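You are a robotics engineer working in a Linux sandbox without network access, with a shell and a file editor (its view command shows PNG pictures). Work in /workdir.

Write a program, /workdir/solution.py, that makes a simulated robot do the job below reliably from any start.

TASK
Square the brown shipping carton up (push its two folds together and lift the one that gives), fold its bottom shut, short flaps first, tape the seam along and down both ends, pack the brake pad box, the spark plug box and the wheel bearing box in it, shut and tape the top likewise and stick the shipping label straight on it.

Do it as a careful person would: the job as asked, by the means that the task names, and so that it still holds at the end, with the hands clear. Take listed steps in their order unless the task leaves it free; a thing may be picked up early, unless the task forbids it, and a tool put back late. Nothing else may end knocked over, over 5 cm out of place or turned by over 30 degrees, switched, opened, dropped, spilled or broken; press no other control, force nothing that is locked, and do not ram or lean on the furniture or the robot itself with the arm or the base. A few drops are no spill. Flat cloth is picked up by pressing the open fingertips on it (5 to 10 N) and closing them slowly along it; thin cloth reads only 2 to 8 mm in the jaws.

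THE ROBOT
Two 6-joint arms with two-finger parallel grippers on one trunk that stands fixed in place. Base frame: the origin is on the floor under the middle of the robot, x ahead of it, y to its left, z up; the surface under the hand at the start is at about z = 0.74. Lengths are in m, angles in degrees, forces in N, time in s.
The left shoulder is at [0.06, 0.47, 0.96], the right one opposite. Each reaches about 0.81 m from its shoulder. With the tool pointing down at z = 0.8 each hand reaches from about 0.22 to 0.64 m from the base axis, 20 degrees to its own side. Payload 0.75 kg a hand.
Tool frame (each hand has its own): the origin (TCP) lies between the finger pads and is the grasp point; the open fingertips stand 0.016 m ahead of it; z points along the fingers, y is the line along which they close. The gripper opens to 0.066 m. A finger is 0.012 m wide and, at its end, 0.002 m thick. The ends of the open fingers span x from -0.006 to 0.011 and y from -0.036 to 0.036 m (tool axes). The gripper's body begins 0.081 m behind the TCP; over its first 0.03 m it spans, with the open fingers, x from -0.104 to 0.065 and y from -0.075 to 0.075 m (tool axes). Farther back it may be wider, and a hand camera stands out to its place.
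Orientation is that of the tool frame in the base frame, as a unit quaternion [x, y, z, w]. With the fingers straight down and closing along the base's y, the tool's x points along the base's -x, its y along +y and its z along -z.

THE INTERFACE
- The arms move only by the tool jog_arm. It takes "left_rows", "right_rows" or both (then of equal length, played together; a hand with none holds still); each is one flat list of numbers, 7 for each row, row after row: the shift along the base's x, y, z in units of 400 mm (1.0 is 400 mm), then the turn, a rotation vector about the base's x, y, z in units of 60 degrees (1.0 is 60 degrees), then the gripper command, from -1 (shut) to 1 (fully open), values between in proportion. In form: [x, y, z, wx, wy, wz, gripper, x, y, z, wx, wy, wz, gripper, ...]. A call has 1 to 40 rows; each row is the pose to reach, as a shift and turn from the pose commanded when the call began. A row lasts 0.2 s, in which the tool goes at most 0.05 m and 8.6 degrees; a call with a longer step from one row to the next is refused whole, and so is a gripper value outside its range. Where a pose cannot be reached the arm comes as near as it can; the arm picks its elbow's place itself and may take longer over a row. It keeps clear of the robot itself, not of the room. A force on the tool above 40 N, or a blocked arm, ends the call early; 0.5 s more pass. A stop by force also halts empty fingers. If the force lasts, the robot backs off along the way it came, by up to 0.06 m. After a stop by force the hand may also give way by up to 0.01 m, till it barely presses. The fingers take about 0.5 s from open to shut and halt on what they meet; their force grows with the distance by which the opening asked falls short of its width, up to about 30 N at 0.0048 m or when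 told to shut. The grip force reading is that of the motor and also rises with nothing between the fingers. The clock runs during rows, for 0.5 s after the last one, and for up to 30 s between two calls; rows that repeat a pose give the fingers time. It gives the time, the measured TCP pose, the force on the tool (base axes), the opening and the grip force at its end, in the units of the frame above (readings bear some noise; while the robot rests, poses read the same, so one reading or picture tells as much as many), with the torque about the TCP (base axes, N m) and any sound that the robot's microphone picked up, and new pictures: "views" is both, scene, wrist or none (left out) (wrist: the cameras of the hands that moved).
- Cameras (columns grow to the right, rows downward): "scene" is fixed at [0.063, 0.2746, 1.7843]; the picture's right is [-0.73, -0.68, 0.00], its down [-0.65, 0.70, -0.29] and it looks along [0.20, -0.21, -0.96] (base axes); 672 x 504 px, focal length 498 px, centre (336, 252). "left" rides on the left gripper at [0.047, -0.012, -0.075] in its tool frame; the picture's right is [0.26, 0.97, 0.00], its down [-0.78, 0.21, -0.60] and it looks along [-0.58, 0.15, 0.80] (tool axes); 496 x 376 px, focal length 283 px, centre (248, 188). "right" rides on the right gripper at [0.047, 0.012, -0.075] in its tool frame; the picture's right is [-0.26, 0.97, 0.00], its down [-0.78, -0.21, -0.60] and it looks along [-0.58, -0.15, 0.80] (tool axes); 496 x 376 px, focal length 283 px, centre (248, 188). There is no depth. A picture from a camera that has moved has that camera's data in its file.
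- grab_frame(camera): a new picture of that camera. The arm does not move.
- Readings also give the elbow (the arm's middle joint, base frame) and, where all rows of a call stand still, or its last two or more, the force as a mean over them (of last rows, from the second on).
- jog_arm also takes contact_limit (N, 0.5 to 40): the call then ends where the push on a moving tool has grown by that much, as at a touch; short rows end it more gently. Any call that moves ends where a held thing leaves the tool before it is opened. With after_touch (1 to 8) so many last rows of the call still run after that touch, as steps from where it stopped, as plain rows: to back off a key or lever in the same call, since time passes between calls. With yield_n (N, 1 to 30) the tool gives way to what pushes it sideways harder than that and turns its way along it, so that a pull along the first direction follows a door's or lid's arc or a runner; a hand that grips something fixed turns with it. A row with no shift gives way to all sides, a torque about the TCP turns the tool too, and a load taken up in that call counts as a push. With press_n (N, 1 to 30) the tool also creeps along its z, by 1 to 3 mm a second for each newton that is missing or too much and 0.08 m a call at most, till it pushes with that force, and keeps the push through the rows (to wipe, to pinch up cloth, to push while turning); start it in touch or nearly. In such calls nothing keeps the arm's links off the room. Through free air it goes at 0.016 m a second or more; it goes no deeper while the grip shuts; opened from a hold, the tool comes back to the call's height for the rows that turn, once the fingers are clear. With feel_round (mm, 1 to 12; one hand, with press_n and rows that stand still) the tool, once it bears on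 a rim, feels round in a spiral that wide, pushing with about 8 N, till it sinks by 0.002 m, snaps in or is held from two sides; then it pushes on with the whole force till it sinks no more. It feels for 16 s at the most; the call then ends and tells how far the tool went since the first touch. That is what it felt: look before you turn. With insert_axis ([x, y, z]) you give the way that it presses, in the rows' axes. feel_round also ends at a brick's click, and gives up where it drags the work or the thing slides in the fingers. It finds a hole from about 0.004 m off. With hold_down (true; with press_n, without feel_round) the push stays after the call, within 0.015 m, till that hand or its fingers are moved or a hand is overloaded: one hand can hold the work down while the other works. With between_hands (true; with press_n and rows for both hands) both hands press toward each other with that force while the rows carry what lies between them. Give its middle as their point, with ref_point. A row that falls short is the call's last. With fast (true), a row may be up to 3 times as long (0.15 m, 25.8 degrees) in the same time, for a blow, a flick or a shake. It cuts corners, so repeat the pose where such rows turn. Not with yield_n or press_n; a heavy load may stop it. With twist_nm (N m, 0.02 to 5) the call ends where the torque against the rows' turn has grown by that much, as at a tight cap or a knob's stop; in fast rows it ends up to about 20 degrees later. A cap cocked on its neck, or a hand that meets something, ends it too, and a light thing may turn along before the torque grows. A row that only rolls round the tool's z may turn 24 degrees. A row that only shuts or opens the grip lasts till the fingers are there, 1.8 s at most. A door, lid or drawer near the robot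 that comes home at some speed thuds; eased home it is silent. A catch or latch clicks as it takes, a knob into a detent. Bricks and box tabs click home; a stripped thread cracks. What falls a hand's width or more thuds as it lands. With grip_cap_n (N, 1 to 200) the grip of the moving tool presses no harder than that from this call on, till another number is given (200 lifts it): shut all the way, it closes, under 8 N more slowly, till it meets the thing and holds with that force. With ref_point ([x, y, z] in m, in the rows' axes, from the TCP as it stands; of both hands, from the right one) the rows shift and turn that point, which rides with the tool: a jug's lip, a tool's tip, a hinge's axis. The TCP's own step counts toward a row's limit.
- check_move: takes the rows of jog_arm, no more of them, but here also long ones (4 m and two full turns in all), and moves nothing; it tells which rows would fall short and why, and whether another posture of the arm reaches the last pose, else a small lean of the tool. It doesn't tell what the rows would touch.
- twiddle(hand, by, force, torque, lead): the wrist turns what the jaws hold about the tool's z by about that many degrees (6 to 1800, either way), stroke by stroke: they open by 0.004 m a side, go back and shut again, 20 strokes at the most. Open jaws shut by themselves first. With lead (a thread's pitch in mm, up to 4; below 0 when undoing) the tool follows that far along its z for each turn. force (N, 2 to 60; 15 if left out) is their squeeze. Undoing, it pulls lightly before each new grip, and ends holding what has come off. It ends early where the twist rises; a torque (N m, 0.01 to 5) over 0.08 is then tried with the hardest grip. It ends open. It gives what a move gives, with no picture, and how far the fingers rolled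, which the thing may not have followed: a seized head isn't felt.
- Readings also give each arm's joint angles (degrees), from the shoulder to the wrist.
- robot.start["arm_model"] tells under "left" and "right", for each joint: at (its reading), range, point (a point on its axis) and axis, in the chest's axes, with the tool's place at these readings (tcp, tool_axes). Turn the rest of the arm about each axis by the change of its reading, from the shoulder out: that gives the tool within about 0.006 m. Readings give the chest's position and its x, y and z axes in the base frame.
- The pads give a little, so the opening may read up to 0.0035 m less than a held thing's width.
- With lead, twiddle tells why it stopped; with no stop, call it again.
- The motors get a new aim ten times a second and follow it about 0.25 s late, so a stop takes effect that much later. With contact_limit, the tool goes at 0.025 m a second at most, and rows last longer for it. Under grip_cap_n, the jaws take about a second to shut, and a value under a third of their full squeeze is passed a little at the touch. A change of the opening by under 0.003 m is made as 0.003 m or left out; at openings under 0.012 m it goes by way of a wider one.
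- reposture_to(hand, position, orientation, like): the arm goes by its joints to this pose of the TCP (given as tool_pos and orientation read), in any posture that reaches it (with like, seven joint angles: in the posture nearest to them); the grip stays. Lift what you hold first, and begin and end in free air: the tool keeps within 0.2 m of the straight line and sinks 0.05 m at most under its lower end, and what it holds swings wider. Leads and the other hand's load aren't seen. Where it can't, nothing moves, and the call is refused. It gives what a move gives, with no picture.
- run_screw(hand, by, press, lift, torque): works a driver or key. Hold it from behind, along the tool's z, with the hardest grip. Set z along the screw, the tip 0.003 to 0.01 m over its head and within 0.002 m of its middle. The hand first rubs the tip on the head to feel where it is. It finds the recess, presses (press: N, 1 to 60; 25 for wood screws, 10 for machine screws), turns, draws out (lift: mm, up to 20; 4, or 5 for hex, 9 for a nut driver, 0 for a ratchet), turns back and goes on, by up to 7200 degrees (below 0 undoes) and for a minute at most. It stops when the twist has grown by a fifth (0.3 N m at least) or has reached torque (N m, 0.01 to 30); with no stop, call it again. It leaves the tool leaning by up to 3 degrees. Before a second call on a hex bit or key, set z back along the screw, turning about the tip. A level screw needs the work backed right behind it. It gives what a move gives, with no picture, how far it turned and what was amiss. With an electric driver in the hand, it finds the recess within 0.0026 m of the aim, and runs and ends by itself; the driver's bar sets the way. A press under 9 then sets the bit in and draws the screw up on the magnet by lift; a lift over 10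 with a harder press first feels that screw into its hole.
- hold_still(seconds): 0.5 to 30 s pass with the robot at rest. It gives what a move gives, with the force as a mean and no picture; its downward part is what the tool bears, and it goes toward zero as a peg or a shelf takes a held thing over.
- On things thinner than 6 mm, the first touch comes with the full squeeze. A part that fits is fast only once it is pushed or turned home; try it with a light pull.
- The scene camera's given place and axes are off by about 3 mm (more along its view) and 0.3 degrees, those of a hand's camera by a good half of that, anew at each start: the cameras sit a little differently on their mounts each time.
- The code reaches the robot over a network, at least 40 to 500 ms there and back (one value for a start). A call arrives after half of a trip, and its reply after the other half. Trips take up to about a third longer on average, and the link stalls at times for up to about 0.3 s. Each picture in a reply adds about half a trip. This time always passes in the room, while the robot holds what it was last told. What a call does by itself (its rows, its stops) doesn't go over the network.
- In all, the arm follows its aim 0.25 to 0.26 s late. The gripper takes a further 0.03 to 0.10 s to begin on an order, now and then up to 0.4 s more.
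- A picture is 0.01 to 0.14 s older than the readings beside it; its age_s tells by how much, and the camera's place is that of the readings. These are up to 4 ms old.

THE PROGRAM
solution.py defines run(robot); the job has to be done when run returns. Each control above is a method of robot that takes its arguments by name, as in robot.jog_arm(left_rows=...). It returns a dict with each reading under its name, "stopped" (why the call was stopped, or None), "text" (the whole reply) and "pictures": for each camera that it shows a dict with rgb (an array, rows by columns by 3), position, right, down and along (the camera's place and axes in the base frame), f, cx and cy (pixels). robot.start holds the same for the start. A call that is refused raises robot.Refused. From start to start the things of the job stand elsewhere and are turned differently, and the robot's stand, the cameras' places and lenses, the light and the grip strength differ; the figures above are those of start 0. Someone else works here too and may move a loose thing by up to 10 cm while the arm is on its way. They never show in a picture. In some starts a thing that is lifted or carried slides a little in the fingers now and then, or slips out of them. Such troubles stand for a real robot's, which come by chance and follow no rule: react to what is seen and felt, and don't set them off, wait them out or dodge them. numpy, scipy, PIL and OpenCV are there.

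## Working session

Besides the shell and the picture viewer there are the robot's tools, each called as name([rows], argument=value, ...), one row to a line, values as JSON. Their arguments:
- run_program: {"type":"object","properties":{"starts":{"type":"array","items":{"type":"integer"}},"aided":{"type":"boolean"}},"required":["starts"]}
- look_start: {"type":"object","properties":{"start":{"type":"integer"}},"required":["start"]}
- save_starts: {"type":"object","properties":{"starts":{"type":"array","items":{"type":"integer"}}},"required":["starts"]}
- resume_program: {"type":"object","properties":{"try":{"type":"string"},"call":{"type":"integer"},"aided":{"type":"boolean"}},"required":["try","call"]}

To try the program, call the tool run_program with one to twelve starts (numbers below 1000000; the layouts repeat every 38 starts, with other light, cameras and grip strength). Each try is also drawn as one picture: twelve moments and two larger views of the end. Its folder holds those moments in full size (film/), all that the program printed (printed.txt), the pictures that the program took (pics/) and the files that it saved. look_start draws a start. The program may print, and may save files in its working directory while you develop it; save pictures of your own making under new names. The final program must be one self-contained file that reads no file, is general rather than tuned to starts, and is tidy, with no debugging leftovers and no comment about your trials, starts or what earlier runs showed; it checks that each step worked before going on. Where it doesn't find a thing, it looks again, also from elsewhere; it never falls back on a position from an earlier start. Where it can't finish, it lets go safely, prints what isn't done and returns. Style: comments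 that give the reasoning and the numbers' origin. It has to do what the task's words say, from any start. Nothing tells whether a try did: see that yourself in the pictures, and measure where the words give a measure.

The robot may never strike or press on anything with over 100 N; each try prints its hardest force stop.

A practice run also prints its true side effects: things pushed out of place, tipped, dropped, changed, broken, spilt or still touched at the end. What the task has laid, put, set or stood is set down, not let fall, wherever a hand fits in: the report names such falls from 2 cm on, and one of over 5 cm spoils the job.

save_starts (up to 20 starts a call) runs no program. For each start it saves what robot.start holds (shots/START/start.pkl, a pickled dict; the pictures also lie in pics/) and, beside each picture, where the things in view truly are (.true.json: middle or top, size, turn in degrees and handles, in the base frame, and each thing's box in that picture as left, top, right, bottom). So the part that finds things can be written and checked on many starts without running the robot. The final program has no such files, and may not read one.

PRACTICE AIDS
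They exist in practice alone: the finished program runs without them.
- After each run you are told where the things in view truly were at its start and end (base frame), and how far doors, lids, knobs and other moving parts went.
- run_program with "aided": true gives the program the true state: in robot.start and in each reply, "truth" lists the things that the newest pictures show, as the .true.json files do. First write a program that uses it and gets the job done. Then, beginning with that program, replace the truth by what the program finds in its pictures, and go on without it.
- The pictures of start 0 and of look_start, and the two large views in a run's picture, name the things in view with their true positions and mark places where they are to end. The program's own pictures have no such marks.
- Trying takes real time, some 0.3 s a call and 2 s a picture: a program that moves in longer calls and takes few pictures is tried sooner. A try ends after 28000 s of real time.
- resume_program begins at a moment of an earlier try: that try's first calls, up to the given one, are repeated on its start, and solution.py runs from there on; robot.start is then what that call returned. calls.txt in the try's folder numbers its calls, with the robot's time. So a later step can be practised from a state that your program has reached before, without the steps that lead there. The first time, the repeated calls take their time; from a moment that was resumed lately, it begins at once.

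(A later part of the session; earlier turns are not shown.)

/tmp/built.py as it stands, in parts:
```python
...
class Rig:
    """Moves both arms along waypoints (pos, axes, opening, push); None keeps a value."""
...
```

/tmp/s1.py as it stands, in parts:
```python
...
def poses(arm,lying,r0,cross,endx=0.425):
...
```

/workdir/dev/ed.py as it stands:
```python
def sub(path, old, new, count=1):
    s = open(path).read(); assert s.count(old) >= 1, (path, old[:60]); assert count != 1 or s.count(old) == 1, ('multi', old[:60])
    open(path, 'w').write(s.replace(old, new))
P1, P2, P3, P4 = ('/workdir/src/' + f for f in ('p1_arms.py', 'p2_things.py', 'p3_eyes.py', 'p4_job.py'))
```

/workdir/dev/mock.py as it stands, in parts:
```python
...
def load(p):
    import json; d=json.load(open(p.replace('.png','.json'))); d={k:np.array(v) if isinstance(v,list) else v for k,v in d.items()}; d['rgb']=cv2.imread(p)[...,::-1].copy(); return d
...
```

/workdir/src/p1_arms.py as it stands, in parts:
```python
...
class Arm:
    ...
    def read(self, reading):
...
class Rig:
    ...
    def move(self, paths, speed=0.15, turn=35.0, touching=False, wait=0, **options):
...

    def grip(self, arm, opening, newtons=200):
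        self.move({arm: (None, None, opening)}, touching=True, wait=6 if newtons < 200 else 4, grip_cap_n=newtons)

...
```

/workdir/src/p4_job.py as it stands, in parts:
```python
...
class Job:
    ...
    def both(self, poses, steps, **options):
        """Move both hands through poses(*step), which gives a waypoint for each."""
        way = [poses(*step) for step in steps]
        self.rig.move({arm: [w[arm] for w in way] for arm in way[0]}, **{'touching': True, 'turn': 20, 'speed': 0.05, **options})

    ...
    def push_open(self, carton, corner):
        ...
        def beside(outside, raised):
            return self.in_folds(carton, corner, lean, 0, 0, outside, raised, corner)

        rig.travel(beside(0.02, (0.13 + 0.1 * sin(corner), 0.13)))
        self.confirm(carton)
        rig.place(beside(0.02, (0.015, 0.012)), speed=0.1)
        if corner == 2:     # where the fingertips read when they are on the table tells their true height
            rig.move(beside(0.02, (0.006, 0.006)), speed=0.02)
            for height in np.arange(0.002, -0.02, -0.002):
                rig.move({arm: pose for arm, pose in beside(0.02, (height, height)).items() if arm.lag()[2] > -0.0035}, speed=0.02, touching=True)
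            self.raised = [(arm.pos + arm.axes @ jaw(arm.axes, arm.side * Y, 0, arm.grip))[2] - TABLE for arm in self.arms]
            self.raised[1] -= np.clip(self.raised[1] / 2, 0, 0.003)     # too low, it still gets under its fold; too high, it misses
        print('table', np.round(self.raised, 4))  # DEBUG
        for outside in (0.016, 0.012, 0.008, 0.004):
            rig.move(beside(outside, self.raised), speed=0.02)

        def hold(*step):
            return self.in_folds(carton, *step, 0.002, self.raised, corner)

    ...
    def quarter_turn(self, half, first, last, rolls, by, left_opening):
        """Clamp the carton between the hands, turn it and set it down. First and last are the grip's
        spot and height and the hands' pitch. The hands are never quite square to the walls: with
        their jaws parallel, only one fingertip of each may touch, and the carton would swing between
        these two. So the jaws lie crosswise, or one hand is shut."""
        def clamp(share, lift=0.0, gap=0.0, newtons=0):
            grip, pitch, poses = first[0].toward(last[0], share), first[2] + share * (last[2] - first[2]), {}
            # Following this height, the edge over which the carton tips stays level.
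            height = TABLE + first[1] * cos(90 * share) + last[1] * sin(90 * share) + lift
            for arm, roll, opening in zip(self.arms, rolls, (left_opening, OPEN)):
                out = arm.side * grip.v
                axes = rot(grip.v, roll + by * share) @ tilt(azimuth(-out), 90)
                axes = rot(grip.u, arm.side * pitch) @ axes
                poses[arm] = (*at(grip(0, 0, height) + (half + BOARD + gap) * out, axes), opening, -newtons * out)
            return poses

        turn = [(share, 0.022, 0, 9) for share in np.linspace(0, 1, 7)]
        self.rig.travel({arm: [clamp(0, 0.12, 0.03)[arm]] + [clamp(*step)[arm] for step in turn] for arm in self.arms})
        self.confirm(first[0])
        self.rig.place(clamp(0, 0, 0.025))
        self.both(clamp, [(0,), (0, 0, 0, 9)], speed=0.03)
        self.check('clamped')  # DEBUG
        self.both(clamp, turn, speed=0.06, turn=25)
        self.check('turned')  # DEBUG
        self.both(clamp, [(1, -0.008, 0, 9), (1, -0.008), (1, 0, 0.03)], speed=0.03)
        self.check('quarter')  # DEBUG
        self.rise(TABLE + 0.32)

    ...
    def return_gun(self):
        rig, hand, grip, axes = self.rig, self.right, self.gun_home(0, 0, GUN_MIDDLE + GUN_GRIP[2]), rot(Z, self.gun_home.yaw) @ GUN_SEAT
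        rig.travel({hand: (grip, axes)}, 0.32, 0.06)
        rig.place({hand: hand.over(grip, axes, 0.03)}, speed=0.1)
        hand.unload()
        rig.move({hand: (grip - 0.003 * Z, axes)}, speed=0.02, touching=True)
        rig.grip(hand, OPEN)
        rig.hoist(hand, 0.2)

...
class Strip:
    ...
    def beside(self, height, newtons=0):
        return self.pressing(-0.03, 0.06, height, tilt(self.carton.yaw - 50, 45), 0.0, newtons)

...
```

```bash
cd /workdir && cat src/p3_eyes.py
```

```text
# ------------------------------------------------------------------ seeing

# Colours as the logarithms of red over green, blue over green and green, less those of the green
# table. That takes out the light and each camera's cast. Read off pictures of the things.
TONES = {'table': [(0, 0, 0), (0, 0, -0.8)], 'card': [(0.43, -0.08, -0.15), (0.42, -0.06, -0.8)], 'tape': [(0.63, -0.36, -0.3)],
         'red': [(1.15, 0.14, -0.8), (0.7, 0.2, -0.2)], 'yellow': [(0.36, -0.95, 0.3), (0.28, -0.5, 0.2)],
         'blue': [(-0.3, 0.8, -0.5), (0.0, 0.55, -0.1)], 'white': [(0.21, 0.24, 0.5)], 'dark': [(0.2, 0.28, -0.8)]}
TAPE_COLOURS = ['tape', 'yellow', 'red']       # from near by, its gloss and its shadows differ that much
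BOX_COLOURS = {'brake pad box': 'red', 'spark plug box': 'yellow', 'wheel bearing box': 'blue'}


class View:
    """A picture, sorted by colour, with its camera. Where it shows too little of the table,
    some points on the card have to be given."""

    def __init__(self, picture, card=None):
        self.eye = np.array(picture['position'], float)
        self.axes = np.array([picture[k] for k in ('right', 'down', 'along')], float)
        self.focal, self.middle = picture['f'], np.array([picture['cx'], picture['cy']]) - 0.5
        logs = np.log(cv2.GaussianBlur(np.asarray(picture['rgb'], np.float32), (0, 0), 0.7) + 4)
        tone = np.dstack([logs[..., 0] - logs[..., 1], logs[..., 2] - logs[..., 1], logs[..., 1]])
        if card is None:
            sample = tone[::4, ::4].reshape(-1, 3)
            sample = sample[sample[:, 2] > 3.6]
            green = sample[:, 0] + 0.5 * sample[:, 1] + 0.5 * np.abs(sample[:, 1] - sample[:, 0] + 0.16)
            table = np.median(sample[green < np.percentile(green, 12)], axis=0)
            for _ in range(2):
                table = np.median(sample[np.linalg.norm(sample[:, :2] - table[:2], axis=1) < 0.12], axis=0)
        else:
            table = np.median([self.sample(tone[..., k], card) for k in range(3)], axis=1) - TONES['card'][0]
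        self.tone = tone - table
        self.rgb = np.asarray(picture['rgb'])  # DEBUG
        self.unlike = {name: np.min([np.linalg.norm((self.tone - t) * [1, 1, 0.25], axis=2) for t in tones], axis=0)
                       for name, tones in TONES.items()}

    def mask(self, *names):
        """For each pixel, from 0 to 1, how far it has one of these colours rather than another."""
        own = np.min([self.unlike[n] for n in names], axis=0)
        other = np.min([d for n, d in self.unlike.items() if n not in names], axis=0)
        return np.clip(0.5 + (other - own) / 0.3, 0, 1).astype(np.float32)

    def pixels(self, points):
        seen = (points - self.eye) @ self.axes.T
        return self.middle + self.focal * seen[..., :2] / np.maximum(seen[..., 2:], 0.01)

    def sample(self, mask, points):
        return lookup(mask, self.pixels(points))

    def plan(self, mask, spot, along, across, height):
        """The mask as seen from straight above, on a grid of distances from a spot."""
        return self.sample(mask, spot(0, 0, height) + np.multiply.outer(along, spot.u)[:, None] + np.multiply.outer(across, spot.v))

    def search(self, parts, turns):
        """The spot at which a thing matches best, and how well, from 0 to 1. Each part is a mask,
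        the height at which it lies, and a function that tells whether a place is on it or in the
        margin round it (1 and -1)."""
        step, origin = 0.005, Spot((0, 0), 0)
        xs, ys = np.arange(0.1, 0.85, step), np.arange(-0.7, 0.7, step)
        plans = [self.plan(mask, origin, xs, ys, height) for mask, height, _ in parts]
        x, y = np.mgrid[-56:57, -56:57] * step
        best = -np.inf, None
        for yaw in turns:
            score = 0
            for plan, (_, _, shape) in zip(plans, parts):
                kernel = shape(x * cos(yaw) + y * sin(yaw), y * cos(yaw) - x * sin(yaw))
                kernel = (kernel > 0) / np.sum(kernel > 0) - (kernel < 0) / max(np.sum(kernel < 0), 1)
                score = score + cv2.filter2D(plan, -1, kernel, borderType=cv2.BORDER_CONSTANT) / len(parts)
            i, j = np.unravel_index(score.argmax(), score.shape)
            best = max(best, (score[i, j], Spot((xs[i], ys[j]), yaw)), key=lambda b: b[0])
        return best[::-1]

    def cover(self, bodies):
        """The pixels that convex bodies cover. Each body is given by its corners."""
        cover = np.zeros(self.tone.shape[:2], np.float32)
        for body in bodies:
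            cv2.fillConvexPoly(cover, cv2.convexHull(np.int32(np.clip(self.pixels(body), -2000, 2000) * 16)), 1, shift=4)
        return cover

    def overlay(self, mask, bodies, guess, spread):
        """Shift the figures of bodies(*figures) till these cover as much of the mask, and as little
        else, as they can. This finds a large thing from far off. Gives the figures and their merit."""
        gain, count = mask - 0.5, len(guess)
        found = optimize.minimize(lambda change: -np.vdot(self.cover(bodies(*(guess + change * spread))), gain), np.zeros(count),
                                  method='Nelder-Mead', options={'initial_simplex': np.eye(count + 1, count, -1), 'xatol': 0.05, 'fatol': 20})
        return guess + found.x * spread, -found.fun

    def outline(self, bodies):
        """Points on the outer outline of convex bodies: the two corners that a point lies between,
        how far along, and the outward normal in the picture."""
        rows, first = [], 0
        for body in bodies:
            seen = self.pixels(body)
            hull = cv2.convexHull(seen.astype(np.float32), returnPoints=False)[:, 0]
            for a, b in zip(hull, np.roll(hull, 1)):
                run = seen[b] - seen[a]
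                count = min(int(np.linalg.norm(run) / 2.5), 40)
                for share in (np.arange(count) + 0.5) / max(count, 1):
                    normal = unit([run[1], -run[0]])
                    normal *= np.sign(normal @ (seen[a] - seen.mean(axis=0)))
                    rows.append((first + a, first + b, share, *normal, *(seen[a] + share * run + 2 * normal)))
            first += len(body)
        rows = np.array(rows).reshape(-1, 7)
        cover = np.uint8(self.cover(bodies))
        cv2.drawContours(cover, cv2.findContours(cover, cv2.RETR_EXTERNAL, cv2.CHAIN_APPROX_SIMPLE)[0], -1, 1, cv2.FILLED)
        rows = rows[lookup(1.0 - cover, rows[:, 5:]) > 0.5]
        return rows[:, 0].astype(int), rows[:, 1].astype(int), rows[:, 2:3], rows[:, 3:5]

    def fit(self, mask, bodies, guess, spread, reach):
        """Shift the figures of bodies(*figures) till the outline lies on the mask's edges. Spread is
        how far each figure may be off; reach, in m, how far edges are sought at first. Gives the
        figures and the share of the outline that was found where it should be."""
        figures, change = np.array(guess, float), np.zeros(len(guess))
        scale = self.focal / np.linalg.norm(np.vstack(bodies(*figures)).mean(axis=0) - self.eye)
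        for window in np.geomspace(max(reach * scale, 3), 2.5, 6):
            a, b, share, normals = self.outline(bodies(*figures))
            if len(a) < 10:
                return figures, 0.0

            def places(figures):
                points = np.vstack(bodies(*figures))
                return self.pixels(points[a] + share * (points[b] - points[a]))

            edges, strength = nearest_edges(mask, places(figures), normals, window)

            def misses(change):
                return np.r_[((places(guess + change * spread) - edges) * normals).sum(axis=1)[strength > 0.4], change]

            change = optimize.least_squares(misses, change, loss='cauchy', f_scale=window / 3, max_nfev=8).x
            figures = guess + change * spread
        return figures, np.sum(np.abs(misses(change)[:-len(change)]) < 2.2) / len(a)

    def best_lines(self, images, lines, reach, play=0):
        """The lines along which these images are greatest, up to reach pixels beside those between
        pairs of points. They shift together, give or take play. Gives for each its pair of points,
        a pixel on it, its normal, and the image's mean there."""
        seen, offsets = self.pixels(np.array(lines)), np.arange(-reach, reach + 1.0)[:, None]
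        sideways = offsets * unit((seen[:, 1] - seen[:, 0]).sum(axis=0)[::-1] * [1, -1])
        scores = [np.mean([lookup(image, (start + sideways)[:, None] * (1 - f) + (end + sideways) * f) for f in np.linspace(0, 1, 50)], axis=0)
                  for image, (start, end) in zip(images, seen)]
        together = sum(ndimage.maximum_filter(score, 2 * play + 1) for score in scores)
        near = ndimage.maximum_filter(together == together.max(), 2 * play + 1)
        found = []
        for ends, (start, end), score in zip(lines, seen, scores):
            i, j = np.unravel_index(np.where(near, score, -1).argmax(), score.shape)
            found.append((ends, start + sideways[i], unit((end + sideways[j] - start - sideways[i])[::-1] * [1, -1]), score[i, j]))
        return found

    def settle_on(self, carton, top, ahead, taped):
        """Correct the pose of a camera that looks along the shut flaps (ahead: 1, back: -1), from the end
        of the carton and the dark line of the seam, or the tape's edges. Tells whether these were seen."""
        def falling(image, ends, outward):
            away = unit(np.diff(self.pixels(ends[0] + np.outer([0, 0.01], outward)), axis=0)[0])
            return -np.tensordot(away[::-1], np.gradient(cv2.GaussianBlur(image, (0, 0), 1.5)), 1)

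        light = self.tone[..., 2].astype(np.float32)
        bare, card = (self.mask(*colours) * np.clip(2.5 * (light + 1.3), 0, 1) for colours in (['card'], ['card', *TAPE_COLOURS]))
        rim = np.array([carton(ahead * (HALF_LONG + 0.002), across, top) for across in (-0.055, 0.055)])
        # Only the middle of the rim counts, for what lies behind it may seem to tilt it.
        lines = [(rim.mean(axis=0)[None], *self.best_lines([falling(card if ahead > 0 else bare, rim, Z)], [rim], 40)[0][1:])]
        if taped:
            orange, inside = np.clip(self.tone[..., 0] - self.tone[..., 1], 0.4, 1), cv2.erode(cv2.blur(card, (5, 5)), np.ones((9, 9)))
            edges = [np.array([carton(along, side * TAPE_WIDTH / 2, top) for along in ((-0.075, 0.05) if ahead > 0 else (-0.05, -0.105))])
                     for side in (-1, 1)]
            found = self.best_lines([falling(orange, edge, side * carton.v) * inside for edge, side in zip(edges, (-1, 1))], edges, 80, 12)
            clear, faint = sorted(found, key=lambda line: -line[3])     # one edge may be lost in the tape's gloss
            lines += [clear, faint] if faint[3] > 0.008 else [clear]
        else:
            seam = np.array([carton(along, 0, top) for along in (-0.05, 0.05)])
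            groove = np.minimum(cv2.morphologyEx(light, cv2.MORPH_BLACKHAT, np.ones((13, 13))), 0.6) * cv2.blur(card, (21, 21))
            lines += self.best_lines([cv2.GaussianBlur(groove, (0, 0), 1)], [seam], 80)
        eye, axes, spread = self.eye, self.axes, np.array([0.008, 0.008, 0.003, 2, 2, 2])

        def misses(figures):
            self.eye, self.axes = eye + figures[:3], turned(axes.T, figures[3:]).T
            return np.hstack([(self.pixels(ends) - pixel) @ normal / 1.5 for ends, pixel, normal, _ in lines] + [figures / spread])

        figures = optimize.least_squares(misses, np.zeros(6), x_scale=spread).x
        print('seam', np.round(figures[:3] * 1000), np.round(figures[3:], 1), np.round([l[3] for l in lines], 2), round(np.linalg.norm(misses(figures)), 1))  # DEBUG
        keep(self, [np.vstack([l[0], l[0] + 1e-4]) for l in lines])  # DEBUG
        seen = np.linalg.norm(misses(figures)) < 5 and all(line[3] > least for line, least in zip(lines, (0.025, 0.015 if taped else 0.12)))
        if not seen:
            self.eye, self.axes = eye, axes
        return seen

    def fit_pose(self, colours, bodies, point, rise):
        """How far these bodies have to shift, and to turn about a point, to match the picture, and how much
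        of their outline fits. Their height may be off by about rise."""
        def moved(x, y, z, turn):
            return [point + [x, y, z] + (body - point) @ rot(Z, turn).T for body in bodies]

        mask, best = self.mask(*colours), (None, -1)
        for first in [np.zeros(3)] + [0.022 * heading(a) for a in range(0, 360, 60)]:
            best = max(best, self.fit(mask, moved, (*first, 0), (0.03, 0.03, rise, 8), 0.02), key=lambda fit: fit[1])
            if best[1] > 0.78:
                break
        (x, y, z, turn), share = best
        print('close %.0f %.0f %.0f %.1f %.2f' % (1000 * x, 1000 * y, 1000 * z, turn, share)); keep(self, moved(x, y, z, turn))  # DEBUG
        return np.array([x, y, z]), turn, share * (math.hypot(x, y) < 0.05)


def lookup(image, pixels):
    return ndimage.map_coordinates(image, np.moveaxis(pixels[..., ::-1], -1, 0), order=1)


def nearest_edges(mask, pixels, normals, window):
    """Where the mask falls most steeply along each normal, within so many pixels, and by how much."""
    offsets = np.arange(-window - 2, window + 2.1, 0.25)
    profile = lookup(mask, pixels[:, None] + offsets[:, None] * normals[:, None])
    step = ndimage.correlate1d(profile, np.r_[np.linspace(0, 1, 8), 0, np.linspace(-1, 0, 8)] / 4, axis=1)[:, 8:-8]
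    found = offsets[8:-8][(step - 0.25 * np.abs(offsets[8:-8]) / window).argmax(axis=1)]
    return pixels + found[:, None] * normals, step.max(axis=1)


def oblong(length, width, margin, along=0.0, across=0.0):
    def shape(x, y):
        beyond = np.maximum(np.abs(x - along) - length / 2, np.abs(y - across) - width / 2)
        return 2 * (beyond < 0) - 1 * (beyond < margin)
    return shape


def ring(inner, outer):
    def shape(x, y):
        radius = np.hypot(x - GUN_HUB[0], y - GUN_HUB[1])
        return 1 * ((radius >= inner) & (radius < outer))
    return shape


def cuboid(spot, length, width, foot, top):
    return spot.placed(corners([-length / 2, length / 2], [-width / 2, width / 2], [foot, top]))


def lying_bodies(x, y, yaw, corner):
    """The carton on its side. The spot is the middle of the wall that lies on the table."""
    spot, rise = Spot((x, y), yaw), 2 * HALF_WIDE * (cos(corner) * X + sin(corner) * Z)
    base = corners([-HALF_LONG, HALF_LONG], [-FLAT_DEPTH, FLAT_DEPTH], [TABLE + BOARD])
    base[:, 0] += np.sign(base[:, 0]) * max(BOARD * sin(corner), 0.001)
    return [spot.placed(np.vstack([base - BOARD * sin(corner) * Z, base + rise + BOARD * sin(corner) * Z]))]


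def carton_bodies(spot, corner, hinge, short, long):
    """The four walls down to the table, and the upper flaps at their angles from upright."""
    side, end = spot.u, heading(spot.yaw + corner)
    bodies = []
    for out, half, run, length, angle, top in ((side, HALF_LONG, end, HALF_WIDE, short, hinge - BOARD),
                                               (end, HALF_WIDE, side, HALF_LONG, long, hinge)):
        for sign in (-1, 1):
            crease = spot(0, 0, top) + sign * (half + BOARD) * out + np.outer([-1, 1], (length + 0.002) * run)
            bodies += [np.vstack([crease, crease + (TABLE - top) * Z]),
                       np.vstack([crease, crease + FLAP * (cos(angle) * Z - sin(angle) * sign * out)])]
    return bodies + [np.vstack(bodies[::2])] * (hinge == UPRIGHT)       # with its bottom shut, the table doesn't show inside


def gun_bodies(x, y, yaw, rise=0.0):
    """The red parts of the gun: its handle and the hub of its roll."""
    spot = Spot((x, y), yaw)
    hub = np.array([spot(GUN_HUB[0] + HUB_RADIUS * cos(a), GUN_HUB[1] + HUB_RADIUS * sin(a), 0.796) for a in range(0, 360, 20)])
    return [cuboid(spot.moved(-0.089, -0.017), 0.128, 0.022, GUN_MIDDLE - 0.014, GUN_MIDDLE + 0.014) + rise * Z, hub + rise * Z]


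def tape_bodies():
    """The roll, the tape that runs from it, and the roller, in the gun's axes from its grip."""
    def drum(centre, radius):
        return np.array([np.r_[centre[:2], z] + radius * heading(a) for a in range(0, 360, 15) for z in (-TAPE_WIDTH / 2, TAPE_WIDTH / 2)])

    roller = drum(GUN_ROLLER, ROLLER_RADIUS)
    return [body - GUN_GRIP for body in (drum(GUN_HUB, ROLL_RADIUS), np.vstack([roller, drum(GUN_HUB + 0.05 * heading(45)[:2], 0.005)]))]


def find_lying(view):
    """The carton on its side, the angle between its walls, and how much of its outline fits.
    Leaning right over, it would look as it does when flat, so the angle is bounded."""
    card, fits = view.mask('card'), []
    for corner in (10, 50, 90):
        rise, run = 2 * HALF_WIDE * sin(corner), 2 * HALF_WIDE * cos(corner)
        shape = oblong(2 * HALF_LONG + run, 2 * FLAT_DEPTH, 0.025, run / 2)
        spot, _ = view.search([(card, TABLE + BOARD + rise / 2, shape)], range(-132, -47, 12))
        fits.append(view.overlay(card, lambda x, y, yaw, corner: lying_bodies(x, y, yaw, np.clip(corner, 2, 125)),
                                 (*spot.centre[:2], spot.yaw, corner), (0.03, 0.03, 8, 15)))
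    x, y, yaw, corner = max(fits, key=lambda fit: fit[1])[0]
    corner = np.clip(corner, 2, 125)
    (x, y, yaw, corner), share = view.fit(card, lying_bodies, (x, y, yaw, corner), (0.01, 0.01, 4, 1 + corner / 15), 0.012)
    keep(view, lying_bodies(x, y, yaw, corner))  # DEBUG
    return Spot((x, y), yaw), max(corner, 2), share


def find_errors(shots, carton):
    """The joints' errors that explain pictures of the flat carton from the hands, how far it lies from
    where the scene camera shows it, and the share of its outline that fits. A shot is an arm, its
    joint angles and its view."""
    left, under, over, right = ((along, TABLE + BOARD + height) for along, height in
                                ((-HALF_LONG, 0), (HALF_LONG, 0), (2 * HALF_WIDE - HALF_LONG, 0.006), (2 * HALF_WIDE + HALF_LONG, 0.006)))
    boards = [np.vstack([corners([along], [-depth, depth], [height, height + thickness]) for along, height in hinges])
              for *hinges, depth, thickness in ((left, under, FLAT_DEPTH, -BOARD), (under, right, FLAT_DEPTH - BOARD, -BOARD),
                                                (left, over, FLAT_DEPTH - BOARD, BOARD), (over, right, FLAT_DEPTH, BOARD))]
    cameras = [(view.eye, view.axes) for _, _, view in shots]
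    masks = [np.maximum(view.mask('card'), 0.5 * view.mask('dark')) for _, _, view in shots]     # the fingers make no edges
    spread = np.r_[JOINT_ERRORS, JOINT_ERRORS, 0.006, 0.006, 0.4]

    def apply(figures):
        for (arm, joints, view), camera in zip(shots, cameras):
            view.eye, view.axes = arm.carried(*camera, joints, figures[:6] if arm.side > 0 else figures[6:12])
        return carton.moved(*figures[12:])

    def misses(change):
        spot = apply(change * spread)
        return np.hstack([((view.pixels(spot.placed(points)) - edges) * normals).sum(axis=1) for view, points, edges, normals in seen] + [4 * change])

    change = np.zeros(len(spread))
    for window in (50, 30, 15, 8, 5, 4):
        spot, seen, sought = apply(change * spread), [], 0
        for (_, _, view), mask in zip(shots, masks):
            a, b, share, normals = view.outline([spot.placed(board) for board in boards])
            points = np.vstack(boards)[a] * (1 - share) + np.vstack(boards)[b] * share
            edges, strength = nearest_edges(mask, view.pixels(spot.placed(points)), normals, window)
            seen.append((view, *(values[strength > 0.55] for values in (points, edges, normals))))
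            sought += len(points)
        change = optimize.least_squares(misses, change, loss='soft_l1', f_scale=window / 4, max_nfev=6).x
    errors = change * spread
    return errors[:12].reshape(2, 6), apply(errors).centre - carton.centre, np.sum(np.abs(misses(change)) < 3) / sought


def find_standing(view, near, hinge, flaps):
    """The standing carton, the angle between its walls, and how much of its outline fits."""
    card, best = view.mask('card', 'tape'), (None, None, -1)

    def bodies(x, y, yaw, corner, long):
        return carton_bodies(Spot((x, y), yaw), corner, hinge, flaps[0], long)

    for along, across, turn in [(0, 0, 0), (0, 0, -20), (0, 0, 20), (0.05, 0, 0), (-0.05, 0, 0), (0, 0.05, 0), (0, -0.05, 0), (0, 0, -45), (0, 0, 45), (0, 0, 90)]:
        start = near.moved(along, across, turn)
        (x, y, yaw, corner, _), share = view.fit(card, bodies, (*start.centre[:2], start.yaw, 90, flaps[1]), (0.04, 0.04, 15, 12, 3), 0.04)
        best = max(best, (Spot((x, y), yaw), corner, share), key=lambda b: b[2])
        if best[2] > 0.8:
            break
    return best


def find_on_end(view, near):
    """The carton standing on an end wall, with its open top facing away from the robot.
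    Standing otherwise, it would seem to be longer."""
    def bodies(x, y, yaw, shear, longer):
        spot = Spot((x, y), yaw)
        body = cuboid(spot.moved(longer / 2), WALL + FLAP + BOARD + longer, 2 * (HALF_WIDE + BOARD), TABLE, TABLE + 2 * (HALF_LONG + BOARD))
        return [body + shear * np.outer(body[:, 2] - TABLE - HALF_LONG, spot.v)]

    starts = [near.moved(along, 0, 12) for along in (0.03, -0.02, 0.08)]
    figures, share = max((view.fit(view.mask('card', 'tape'), bodies, (*start.centre[:2], start.yaw, 0, 0), (0.04, 0.04, 15, 0.05, 0.004), 0.04)
                          for start in starts), key=lambda fit: fit[1])
    keep(view, bodies(*figures)); print('on end', np.round(figures, 3), share)  # DEBUG
    return Spot(figures[:2], figures[2]), share * (figures[4] < 0.01)


def taped(view, spot, start, end, height):
    """Whether tape shows along the middle of a thing's top, between these distances."""
    band = spot.placed(corners(np.linspace(start, end, 50), np.linspace(-0.008, 0.008, 5), [height]))
    print('strip', np.mean(view.sample(view.mask('tape'), band) > 0.5))  # DEBUG
    return np.mean(view.sample(view.mask('tape'), band) > 0.5) > 0.85


def find_swing(view, grip, gun):
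    """By how many degrees the hanging gun has swung in the jaws from these axes, how far its grip is
    off, and how much of its outline fits. Its weight cocks it in the jaws by 3 degrees."""
    def bodies(swing, down=0.0, aside=0.0):
        return [grip + gun @ [down, 0, aside] + body @ (gun @ rot(Y, swing) @ rot(Z, -3)).T for body in tape_bodies()]

    mask = view.mask(*TAPE_COLOURS)
    swing = max(range(-20, 21, 2), key=lambda swing: np.vdot(view.cover(bodies(swing)), mask - 0.5))
    (swing, down, aside), share = view.fit(mask, bodies, (swing, 0, 0), (4, 0.005, 0.005), 0.012)
    keep(view, bodies(swing, down, aside)); print('swing %.0f %.0f %.0f %.2f' % (swing, 1000 * down, 1000 * aside, share))  # DEBUG
    return swing, gun @ [down + 0.002, 0, aside], share        # the roller's underside is lost in shade


def find_roller(view, carton, place):
    """The roller of the raked gun, seen from the front, and how well it matches: a patch of tape,
    the bare black rubber over it, and the tape that comes from the roll over that."""
    across, up = np.meshgrid(np.arange(-70, 71), np.arange(-50, 61), indexing='ij')       # in mm
    points = place + 0.008 * carton.u + 0.001 * (across[..., None] * carton.v + up[..., None] * Z)
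    front, best = view.sample(view.mask('card', *TAPE_COLOURS), points), (-1, place)
    a, b = np.mgrid[-40:41, -40:41]
    for slope in range(-15, 16, 3):
        x, y = np.abs(a * cos(slope) + b * sin(slope)), b * cos(slope) - a * sin(slope)
        on = [(x < 24) & (np.abs(y) < 6.5), (x < 12) & (np.abs(y - 23) < 4)]
        off = [(x < 22) & (np.abs(y - 12) < 4.5), (np.abs(x - 28) < 4) & (np.abs(y - 3) < 3)]
        score = cv2.filter2D(front, -1, (sum(m / m.sum() for m in on) - sum(m / m.sum() for m in off)) / 2, borderType=cv2.BORDER_CONSTANT)
        i, j = np.unravel_index(score.argmax(), score.shape)
        best = max(best, (score[i, j], points[i, j] - 0.008 * carton.u), key=lambda b: b[0])
    return best[::-1]


def find_gun(view):
    red = view.mask('red')
    spot, match = view.search([(red, GUN_MIDDLE + 0.01, oblong(0.128, 0.026, 0.015, -0.089, -0.017)), (red, 0.796, ring(0, 0.035)),
                               (view.mask('tape'), 0.796, ring(0.041, 0.055))], range(-180, 180, 8))
    (x, y, yaw), share = view.fit(red, gun_bodies, (*spot.centre[:2], spot.yaw), (0.02, 0.02, 10), 0.012)
    return Spot((x, y), yaw), share * (match > 0.4)


def find_box(view, name):
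    length, width, height = BOXES[name]
    own, printed = view.mask(BOX_COLOURS[name]), view.mask(BOX_COLOURS[name], 'white')
    spot, match = view.search([(own, TABLE + height, oblong(length, width, 0)), (printed, TABLE + height, oblong(length, width, 0.015)),
                               (view.mask('table'), TABLE + height, lambda x, y: 1 * (oblong(length, width, 0.02)(x, y) < 0))],
                              range(-90, 90, 10))
    (x, y, yaw), share = view.fit(printed, lambda x, y, yaw: [cuboid(Spot((x, y), yaw), length, width, TABLE, TABLE + height)],
                                  (*spot.centre[:2], spot.yaw), (0.02, 0.02, 15), 0.012)
    return Spot((x, y), yaw), share * (match > 0.4)


def find_label(view):
    """Its yaw points from the end that stands out over the feeder to the other."""
    top, white = TABLE + FEEDER[2], view.mask('white')
    spot, match = view.search([(white, top, oblong(*LABEL, 0.02)), (view.mask('dark', 'white'), top, oblong(*FEEDER[:2], 0.03, FEEDER_BEHIND))],
                              range(-180, 180, 8))
    (x, y, yaw), share = view.fit(white, lambda x, y, yaw: [cuboid(Spot((x, y), yaw), *LABEL, top, top)],
                                  (*spot.centre[:2], spot.yaw), (0.02, 0.02, 10), 0.012)
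    return Spot((x, y), yaw), share * (match > 0.4)


def find_stuck_label(view, near, top):
    (x, y, yaw), share = view.fit(view.mask('white'), lambda x, y, yaw: [cuboid(Spot((x, y), yaw), *LABEL, top, top)],
                                  (*near.centre[:2], near.yaw), (0.03, 0.03, 15), 0.03)
    return Spot((x, y), yaw), share


def find_thing(view, name):
    return find_gun(view) if name == 'gun' else find_label(view) if name == 'label' else find_box(view, name)


def find_table_edge(view):
    """The table's front edge runs along y."""
    xs = np.arange(0.1, 0.45, 0.002)
    green = view.plan(view.mask('table'), Spot((0, 0), 0), xs, np.arange(-0.55, 0.55, 0.005), TABLE).mean(axis=1)
    return xs[3 + (green[6:] - green[:-6]).argmax()]
```

```bash
cd /workdir; for r in 101_start1 103_start1 103_start10 103_start11 104_start1 104_start7 105_start27 106_start34; do echo "## $r"; f=runs/$r/printed.txt; n=$(grep -n "REMARK.*held thing left" $f | head -1 | cut -d: -f1); head -$n $f | grep -E "^SEE gun" | tail -1 | cut -c1-80; head -$n $f | grep -E "^(=====|laid|close)" | tail -2 | cut -c1-80 | tr '\n' '|'; echo; tail -n +$n $f | grep -oE "\('red t[^)]*\)|^SEE gun.*" | head -2 | cut -c1-100; done
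```

```text
## 101_start1
SEE gun (0.4145,-0.3767,15.5) 0.98 err 4 4 1 
close [ -9.  31. -62.] [ 0.  13.1  0. ] 0.66|close [-11.  -8.  -5.] [-2.4 -4.4 -0.1] 0.9|
('red t', [0.378, -0.428, 0.769], 36.0, 0)
SEE gun (0.3810,-0.4238,37.0) 0.95 err 3 4 1 
## 103_start1
SEE gun (0.4160,-0.3789,15.2) 0.99 err -1 -1 1 
===== tape the top 1341.0|close [-2. -2. -2.] [-0.5 -3.8 -1.4] 0.91|
('red t', [0.414, -0.378, 0.769], 16.0, 0)
SEE gun (0.4133,-0.3789,16.8) 0.98 err -1 -1 1 
## 103_start10
SEE gun (0.4053,-0.3724,14.8) 1.00 err -9 1 2 
===== tape the top 954.3|close [ 1.  5. -4.] [ 0.8 -2.3 -0.7] 0.89|
('red t', [0.375, -0.44, 0.769], 19.0, 0)
SEE gun (0.3656,-0.4393,20.8) 1.00 err -9 1 2 
## 103_start11
SEE gun (0.5190,-0.3517,25.7) 0.97  
close [-1. -3. -0.] [ 0.  -0.3  0. ] 0.74|laid 0.04159999999999998|
SEE gun (0.6517,-0.3349,81.8) 0.94  
## 104_start1
SEE gun (0.4120,-0.3859,8.9) 0.99 err -0 -2 1 
close [-5. -1.  1.] [ 0.   0.  -0.4] 0.9|close [-5. -1.  2.] [ 0.   0.  -0.2] 0.9|
SEE gun (0.6108,-0.3379,-14.2) 0.00  
SEE gun (0.5945,-0.3738,-27.2) 0.00 err -9 -11 -16 
## 104_start7
SEE gun (0.4875,-0.3726,12.1) 0.98  
close [-2. -2. -0.] [ 0.   0.  -1.4] 0.86|
SEE gun (0.4770,-0.3821,14.8) 0.99 err 6 8 2 
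SEE gun (0.4964,-0.3701,11.7) 1.00  
## 105_start27
SEE gun (0.4332,-0.3821,11.7) 1.00 err 1 -1 2 
===== pack the wheel bearing box 929.6|close -9 -1 0.8 1.00|
('red t', [0.437, -0.383, 0.769], 10.0, 0)
SEE gun (0.4381,-0.3848,11.4) 1.00 err 1 -2 1 
## 106_start34
SEE gun (0.5347,-0.3508,34.6) 0.98  
close -0 5 0 0.6 0.85|laid 0.04160000000000001|
```

```bash
cd /workdir && cat > /tmp/e.py <<'E'
exec(open('/workdir/dev/ed.py').read())
sub(P4, """            for height in np.arange(0.002, -0.02, -0.002):
                rig.move({arm: pose for arm, pose in beside(0.02, (height, height)).items() if arm.lag()[2] > -0.0035}, speed=0.02, touching=True)
""", """            sinking = self.arms
            for height in np.arange(0.002, -0.02, -0.002):
                rig.move({arm: beside(0.02, (height, height))[arm] for arm in sinking}, speed=0.02, touching=True)
                sinking = [arm for arm in sinking if arm.lag()[2] > -0.0035]
""")
sub(P4, """        self.both(clamp, [(1, -0.008, 0, 9), (1, -0.008), (1, 0, 0.03)], speed=0.03)
""", """        lift = self.rig.set_down(lambda lift: clamp(1, lift, 0, 9), (0.007, 0, -0.008))
        self.both(clamp, [(1, lift), (1, lift + 0.008, 0.03)], speed=0.03)
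""")
sub(P4, """        rig.move({hand: (grip - 0.003 * Z, axes)}, speed=0.02, touching=True)
""", """        rig.set_down(lambda height: {hand: (grip + height * Z, axes)}, (0.007, 0.002, -0.003))
""")
sub(P1, """    def grip(self, arm, opening, newtons=200):
""", """    def set_down(self, poses, heights):
        \"\"\"Go down through poses(height) till the hands stay behind, as the table bears their load. Gives the last height.\"\"\"
        def lag():
            return np.mean([arm.lag()[2] for arm in poses(0)])

        hanging = lag()
        for height in heights:
            self.move(poses(height), speed=0.02, touching=True)
            print('set down', height, round(1000 * (lag() - hanging)), [np.round(a.force) for a in poses(0)])  # DEBUG
            if lag() < hanging - 0.004:
                break
        return height

    def grip(self, arm, opening, newtons=200):
""")
E
python /tmp/e.py
cat > src/head.py <<'E'
"""Square up a shipping carton, tape its bottom, pack three boxes, tape its top and label it.

The arms are soft, and their force readings are mostly friction. So pushes are made with a model of
the joints' give, and a touch is told by how far a hand stays behind its aim. Things are found by
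fitting their outlines to coloured regions in the pictures, and the tape is followed by ear.
Lengths are in m, angles in degrees, forces in N.
"""
E
cat > src/final.sh <<'E'
#!/bin/bash
# the final build: no debugging lines
cd /workdir/src; cat head.py p1_arms.py p2_things.py p3_eyes.py p4_job.py | grep -v '# DEBUG$' > ../solution.py; python -m py_compile ../solution.py
E
chmod +x src/final.sh; src/final.sh; python -m pyflakes solution.py 2>&1 | head; grep -n -i -E "debug|truth|check\(|check_gun|keep\(|DATA|CLIPS|\.time\b|print" solution.py; wc solution.py; cat dev/mock.py | head -60
```

```text
python3.13: No module named pyflakes
947:    own, printed = view.mask(BOX_COLOURS[name]), view.mask(BOX_COLOURS[name], 'white')
948:    spot, match = view.search([(own, TABLE + height, oblong(length, width, 0)), (printed, TABLE + height, oblong(length, width, 0.015)),
951:    (x, y, yaw), share = view.fit(printed, lambda x, y, yaw: [cuboid(Spot((x, y), yaw), length, width, TABLE, TABLE + height)],
1024:                print(f'Trying to let go: {trouble}.')
1644:            print(f'The label is {abs(stuck.yaw - carton.yaw):.0f} degrees askew.')
1872:                print(f'Trying to {what}: {trouble}.')
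1875:            print('Not done: ' + '; '.join(what for what, _ in steps[done:]) + '.')
1877:    print('All done.')
  1877  13155 103963 solution.py
"""offline kinematic check: load the debug build with an ideal rig and ideal eyes"""
import sys, pickle, numpy as np, types, os, subprocess
sys.path.insert(0,'/workdir/dev')
src=''.join(open('/workdir/src/'+f).read() for f in ['p1_arms.py','dbg.py','p2_things.py','p3_eyes.py','p4_job.py','dbg_eyes.py'])
open('/tmp/built.py','w').write(src); sys.path.insert(0,'/tmp')
import built as S
from built import *
from layouts import things
def pic(s,cam='scene'):
    d=pickle.load(open(f'/workdir/shots/{s}/start.pkl','rb'))['pictures'][cam]; return {k:np.array(v) if k!='f' else v for k,v in d.items()}
def load(p):
    import json; d=json.load(open(p.replace('.png','.json'))); d={k:np.array(v) if isinstance(v,list) else v for k,v in d.items()}; d['rgb']=cv2.imread(p)[...,::-1].copy(); return d
def flat_of(T):
    for k,d in (('',0.085),(' back wall',-0.085),(' left wall',0.12),(' right wall',-0.12)):
        n='brown shipping carton'+k
        if n in T:
            yaw=next(T[m]['yaw'] for m in ('brown shipping carton','brown shipping carton inside') if m in T)
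            return Spot(T[n]['centre'],yaw).moved(d)
def known(T):
    o={n:Spot(T[n]['centre'],T[n]['yaw']) for n in BOXES}; o['label']=Spot(T['shipping label']['centre'],T['shipping label']['yaw']+90)
    if 'red tape gun' in T: o['gun']=Spot(T['red tape gun']['centre'],T['red tape gun']['yaw'])
    return o
GUNS={3:(447,-349,-5),9:(507,-256,6),10:(384,-381,11),11:(520,-352,25),13:(472,-318,-5),15:(385,-331,10),16:(479,-383,-1),20:(470,-500,30),25:(604,-359,-14),32:(410,-352,0),35:(486,-377,21)}
EDGES={**{s:0.25 for s in (2,7,8,12,16,22,25,29,30,31,33,34,35,37)},19:0.3}
class FakeRobot:
    def __init__(s,n): s.start=pickle.load(open(f'/workdir/shots/{n}/start.pkl','rb'))
    def reposture_to(s,**k): raise RuntimeError('reposture')
S.DATA.append({}); LOG=[]; LEAN={}; SW=[0]; SWING=float(os.environ.get('SWING',0))
def play(self,wanted,options):
    n=len(next(iter(wanted.values())))
    for i in range(n):
        for a,st in wanted.items():
            pos,axes,a.grip,a.push,a.slack,a.aim=st[i]; a.command=(pos,axes); a.pos,a.axes=a.aim; a.joints=a.inverse(a.pos,a.axes,a.joints); a.width=a.grip
            if a.grip==0 and ('grip_cap_n' in options or a.holding): a.width=self.next_width
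        LOG.append((self.stage,[(a.pos,a.axes,a.joints.copy(),a.grip,a.load,a.command) for a in self.arms],self.free,self.job.state()))
    self.time+=0.2*n+0.8; CLIPS.clear(); self.heard+=['rip']
def mock(n,edge=None):
    S.print=lambda *a,**k:None
    S.Rig.play=play; S.Rig.stage=''; S.Rig.free=False; S.Rig.wait=lambda s,t:setattr(s,'time',s.time+t); S.Rig.look=lambda *a:None; S.View=lambda *a:None
    if not hasattr(S.Rig,'travel0'):
        S.Rig.travel0=S.Rig.travel
        def travel(s,*g): s.free=True; s.travel0(*g); s.free=False
        S.Rig.travel=travel
    if not hasattr(S.Arm,'wr0'):
        S.Arm.wr0=S.Arm.within_reach
        def wr(a,pos,axes,*r,**kw):
            o=a.wr0(pos,axes,*r,**kw); d=np.linalg.norm(turn_between(axes,o[1]))
            if d>1: k=(LOG[-1][0][:2] if LOG else '',a.name[0]); LEAN[k]=max(LEAN.get(k,(0,0)),(round(d),round(float(pos[2]),3)))
            return o
        S.Arm.within_reach=wr
    LEAN.clear()
    if not hasattr(S.Strip,'seam0'):
        S.Strip.seam0=S.Strip.seam
        def seam(s): s.job.flaps=SHUT; s.seam0()
        S.Strip.seam=seam
    S.find_errors=lambda *a:(np.full((2,6),1e-6),np.zeros(3),1); S.find_box=lambda *a:(None,0); S.find_stuck_label=lambda v,n,t:(n,1); S.Job.confirm=S.Job.show_tape=S.Job.check=S.Job.check_gun=S.Job.report=lambda *a:None; S.show=S.keep=lambda *a:None
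    T=things(n); K=known(T); flat=[flat_of(T).moved(-0.085),2]
    if 'gun' not in K: g=GUNS[n]; K['gun']=Spot(np.array(g[:2])/1000,g[2])
    S.find_table_edge=lambda v:edge or EDGES.get(n,0.2); S.find_lying=lambda v:(flat[0],flat[1],1); S.Strip.sight_ahead=lambda s:s.hover(0.125,0.04,0) or 0; S.Strip.view=lambda *a:0; S.find_roller=lambda v,c,p:(p-SWING*c.v*(len(LOG)>SW[0]+60 and not SW.__setitem__(0,len(LOG))),1)
    j=S.Job(FakeRobot(n)); j.rig.job=j; j.flaps=None; S.Job.seat=None; j.notes=[]
```

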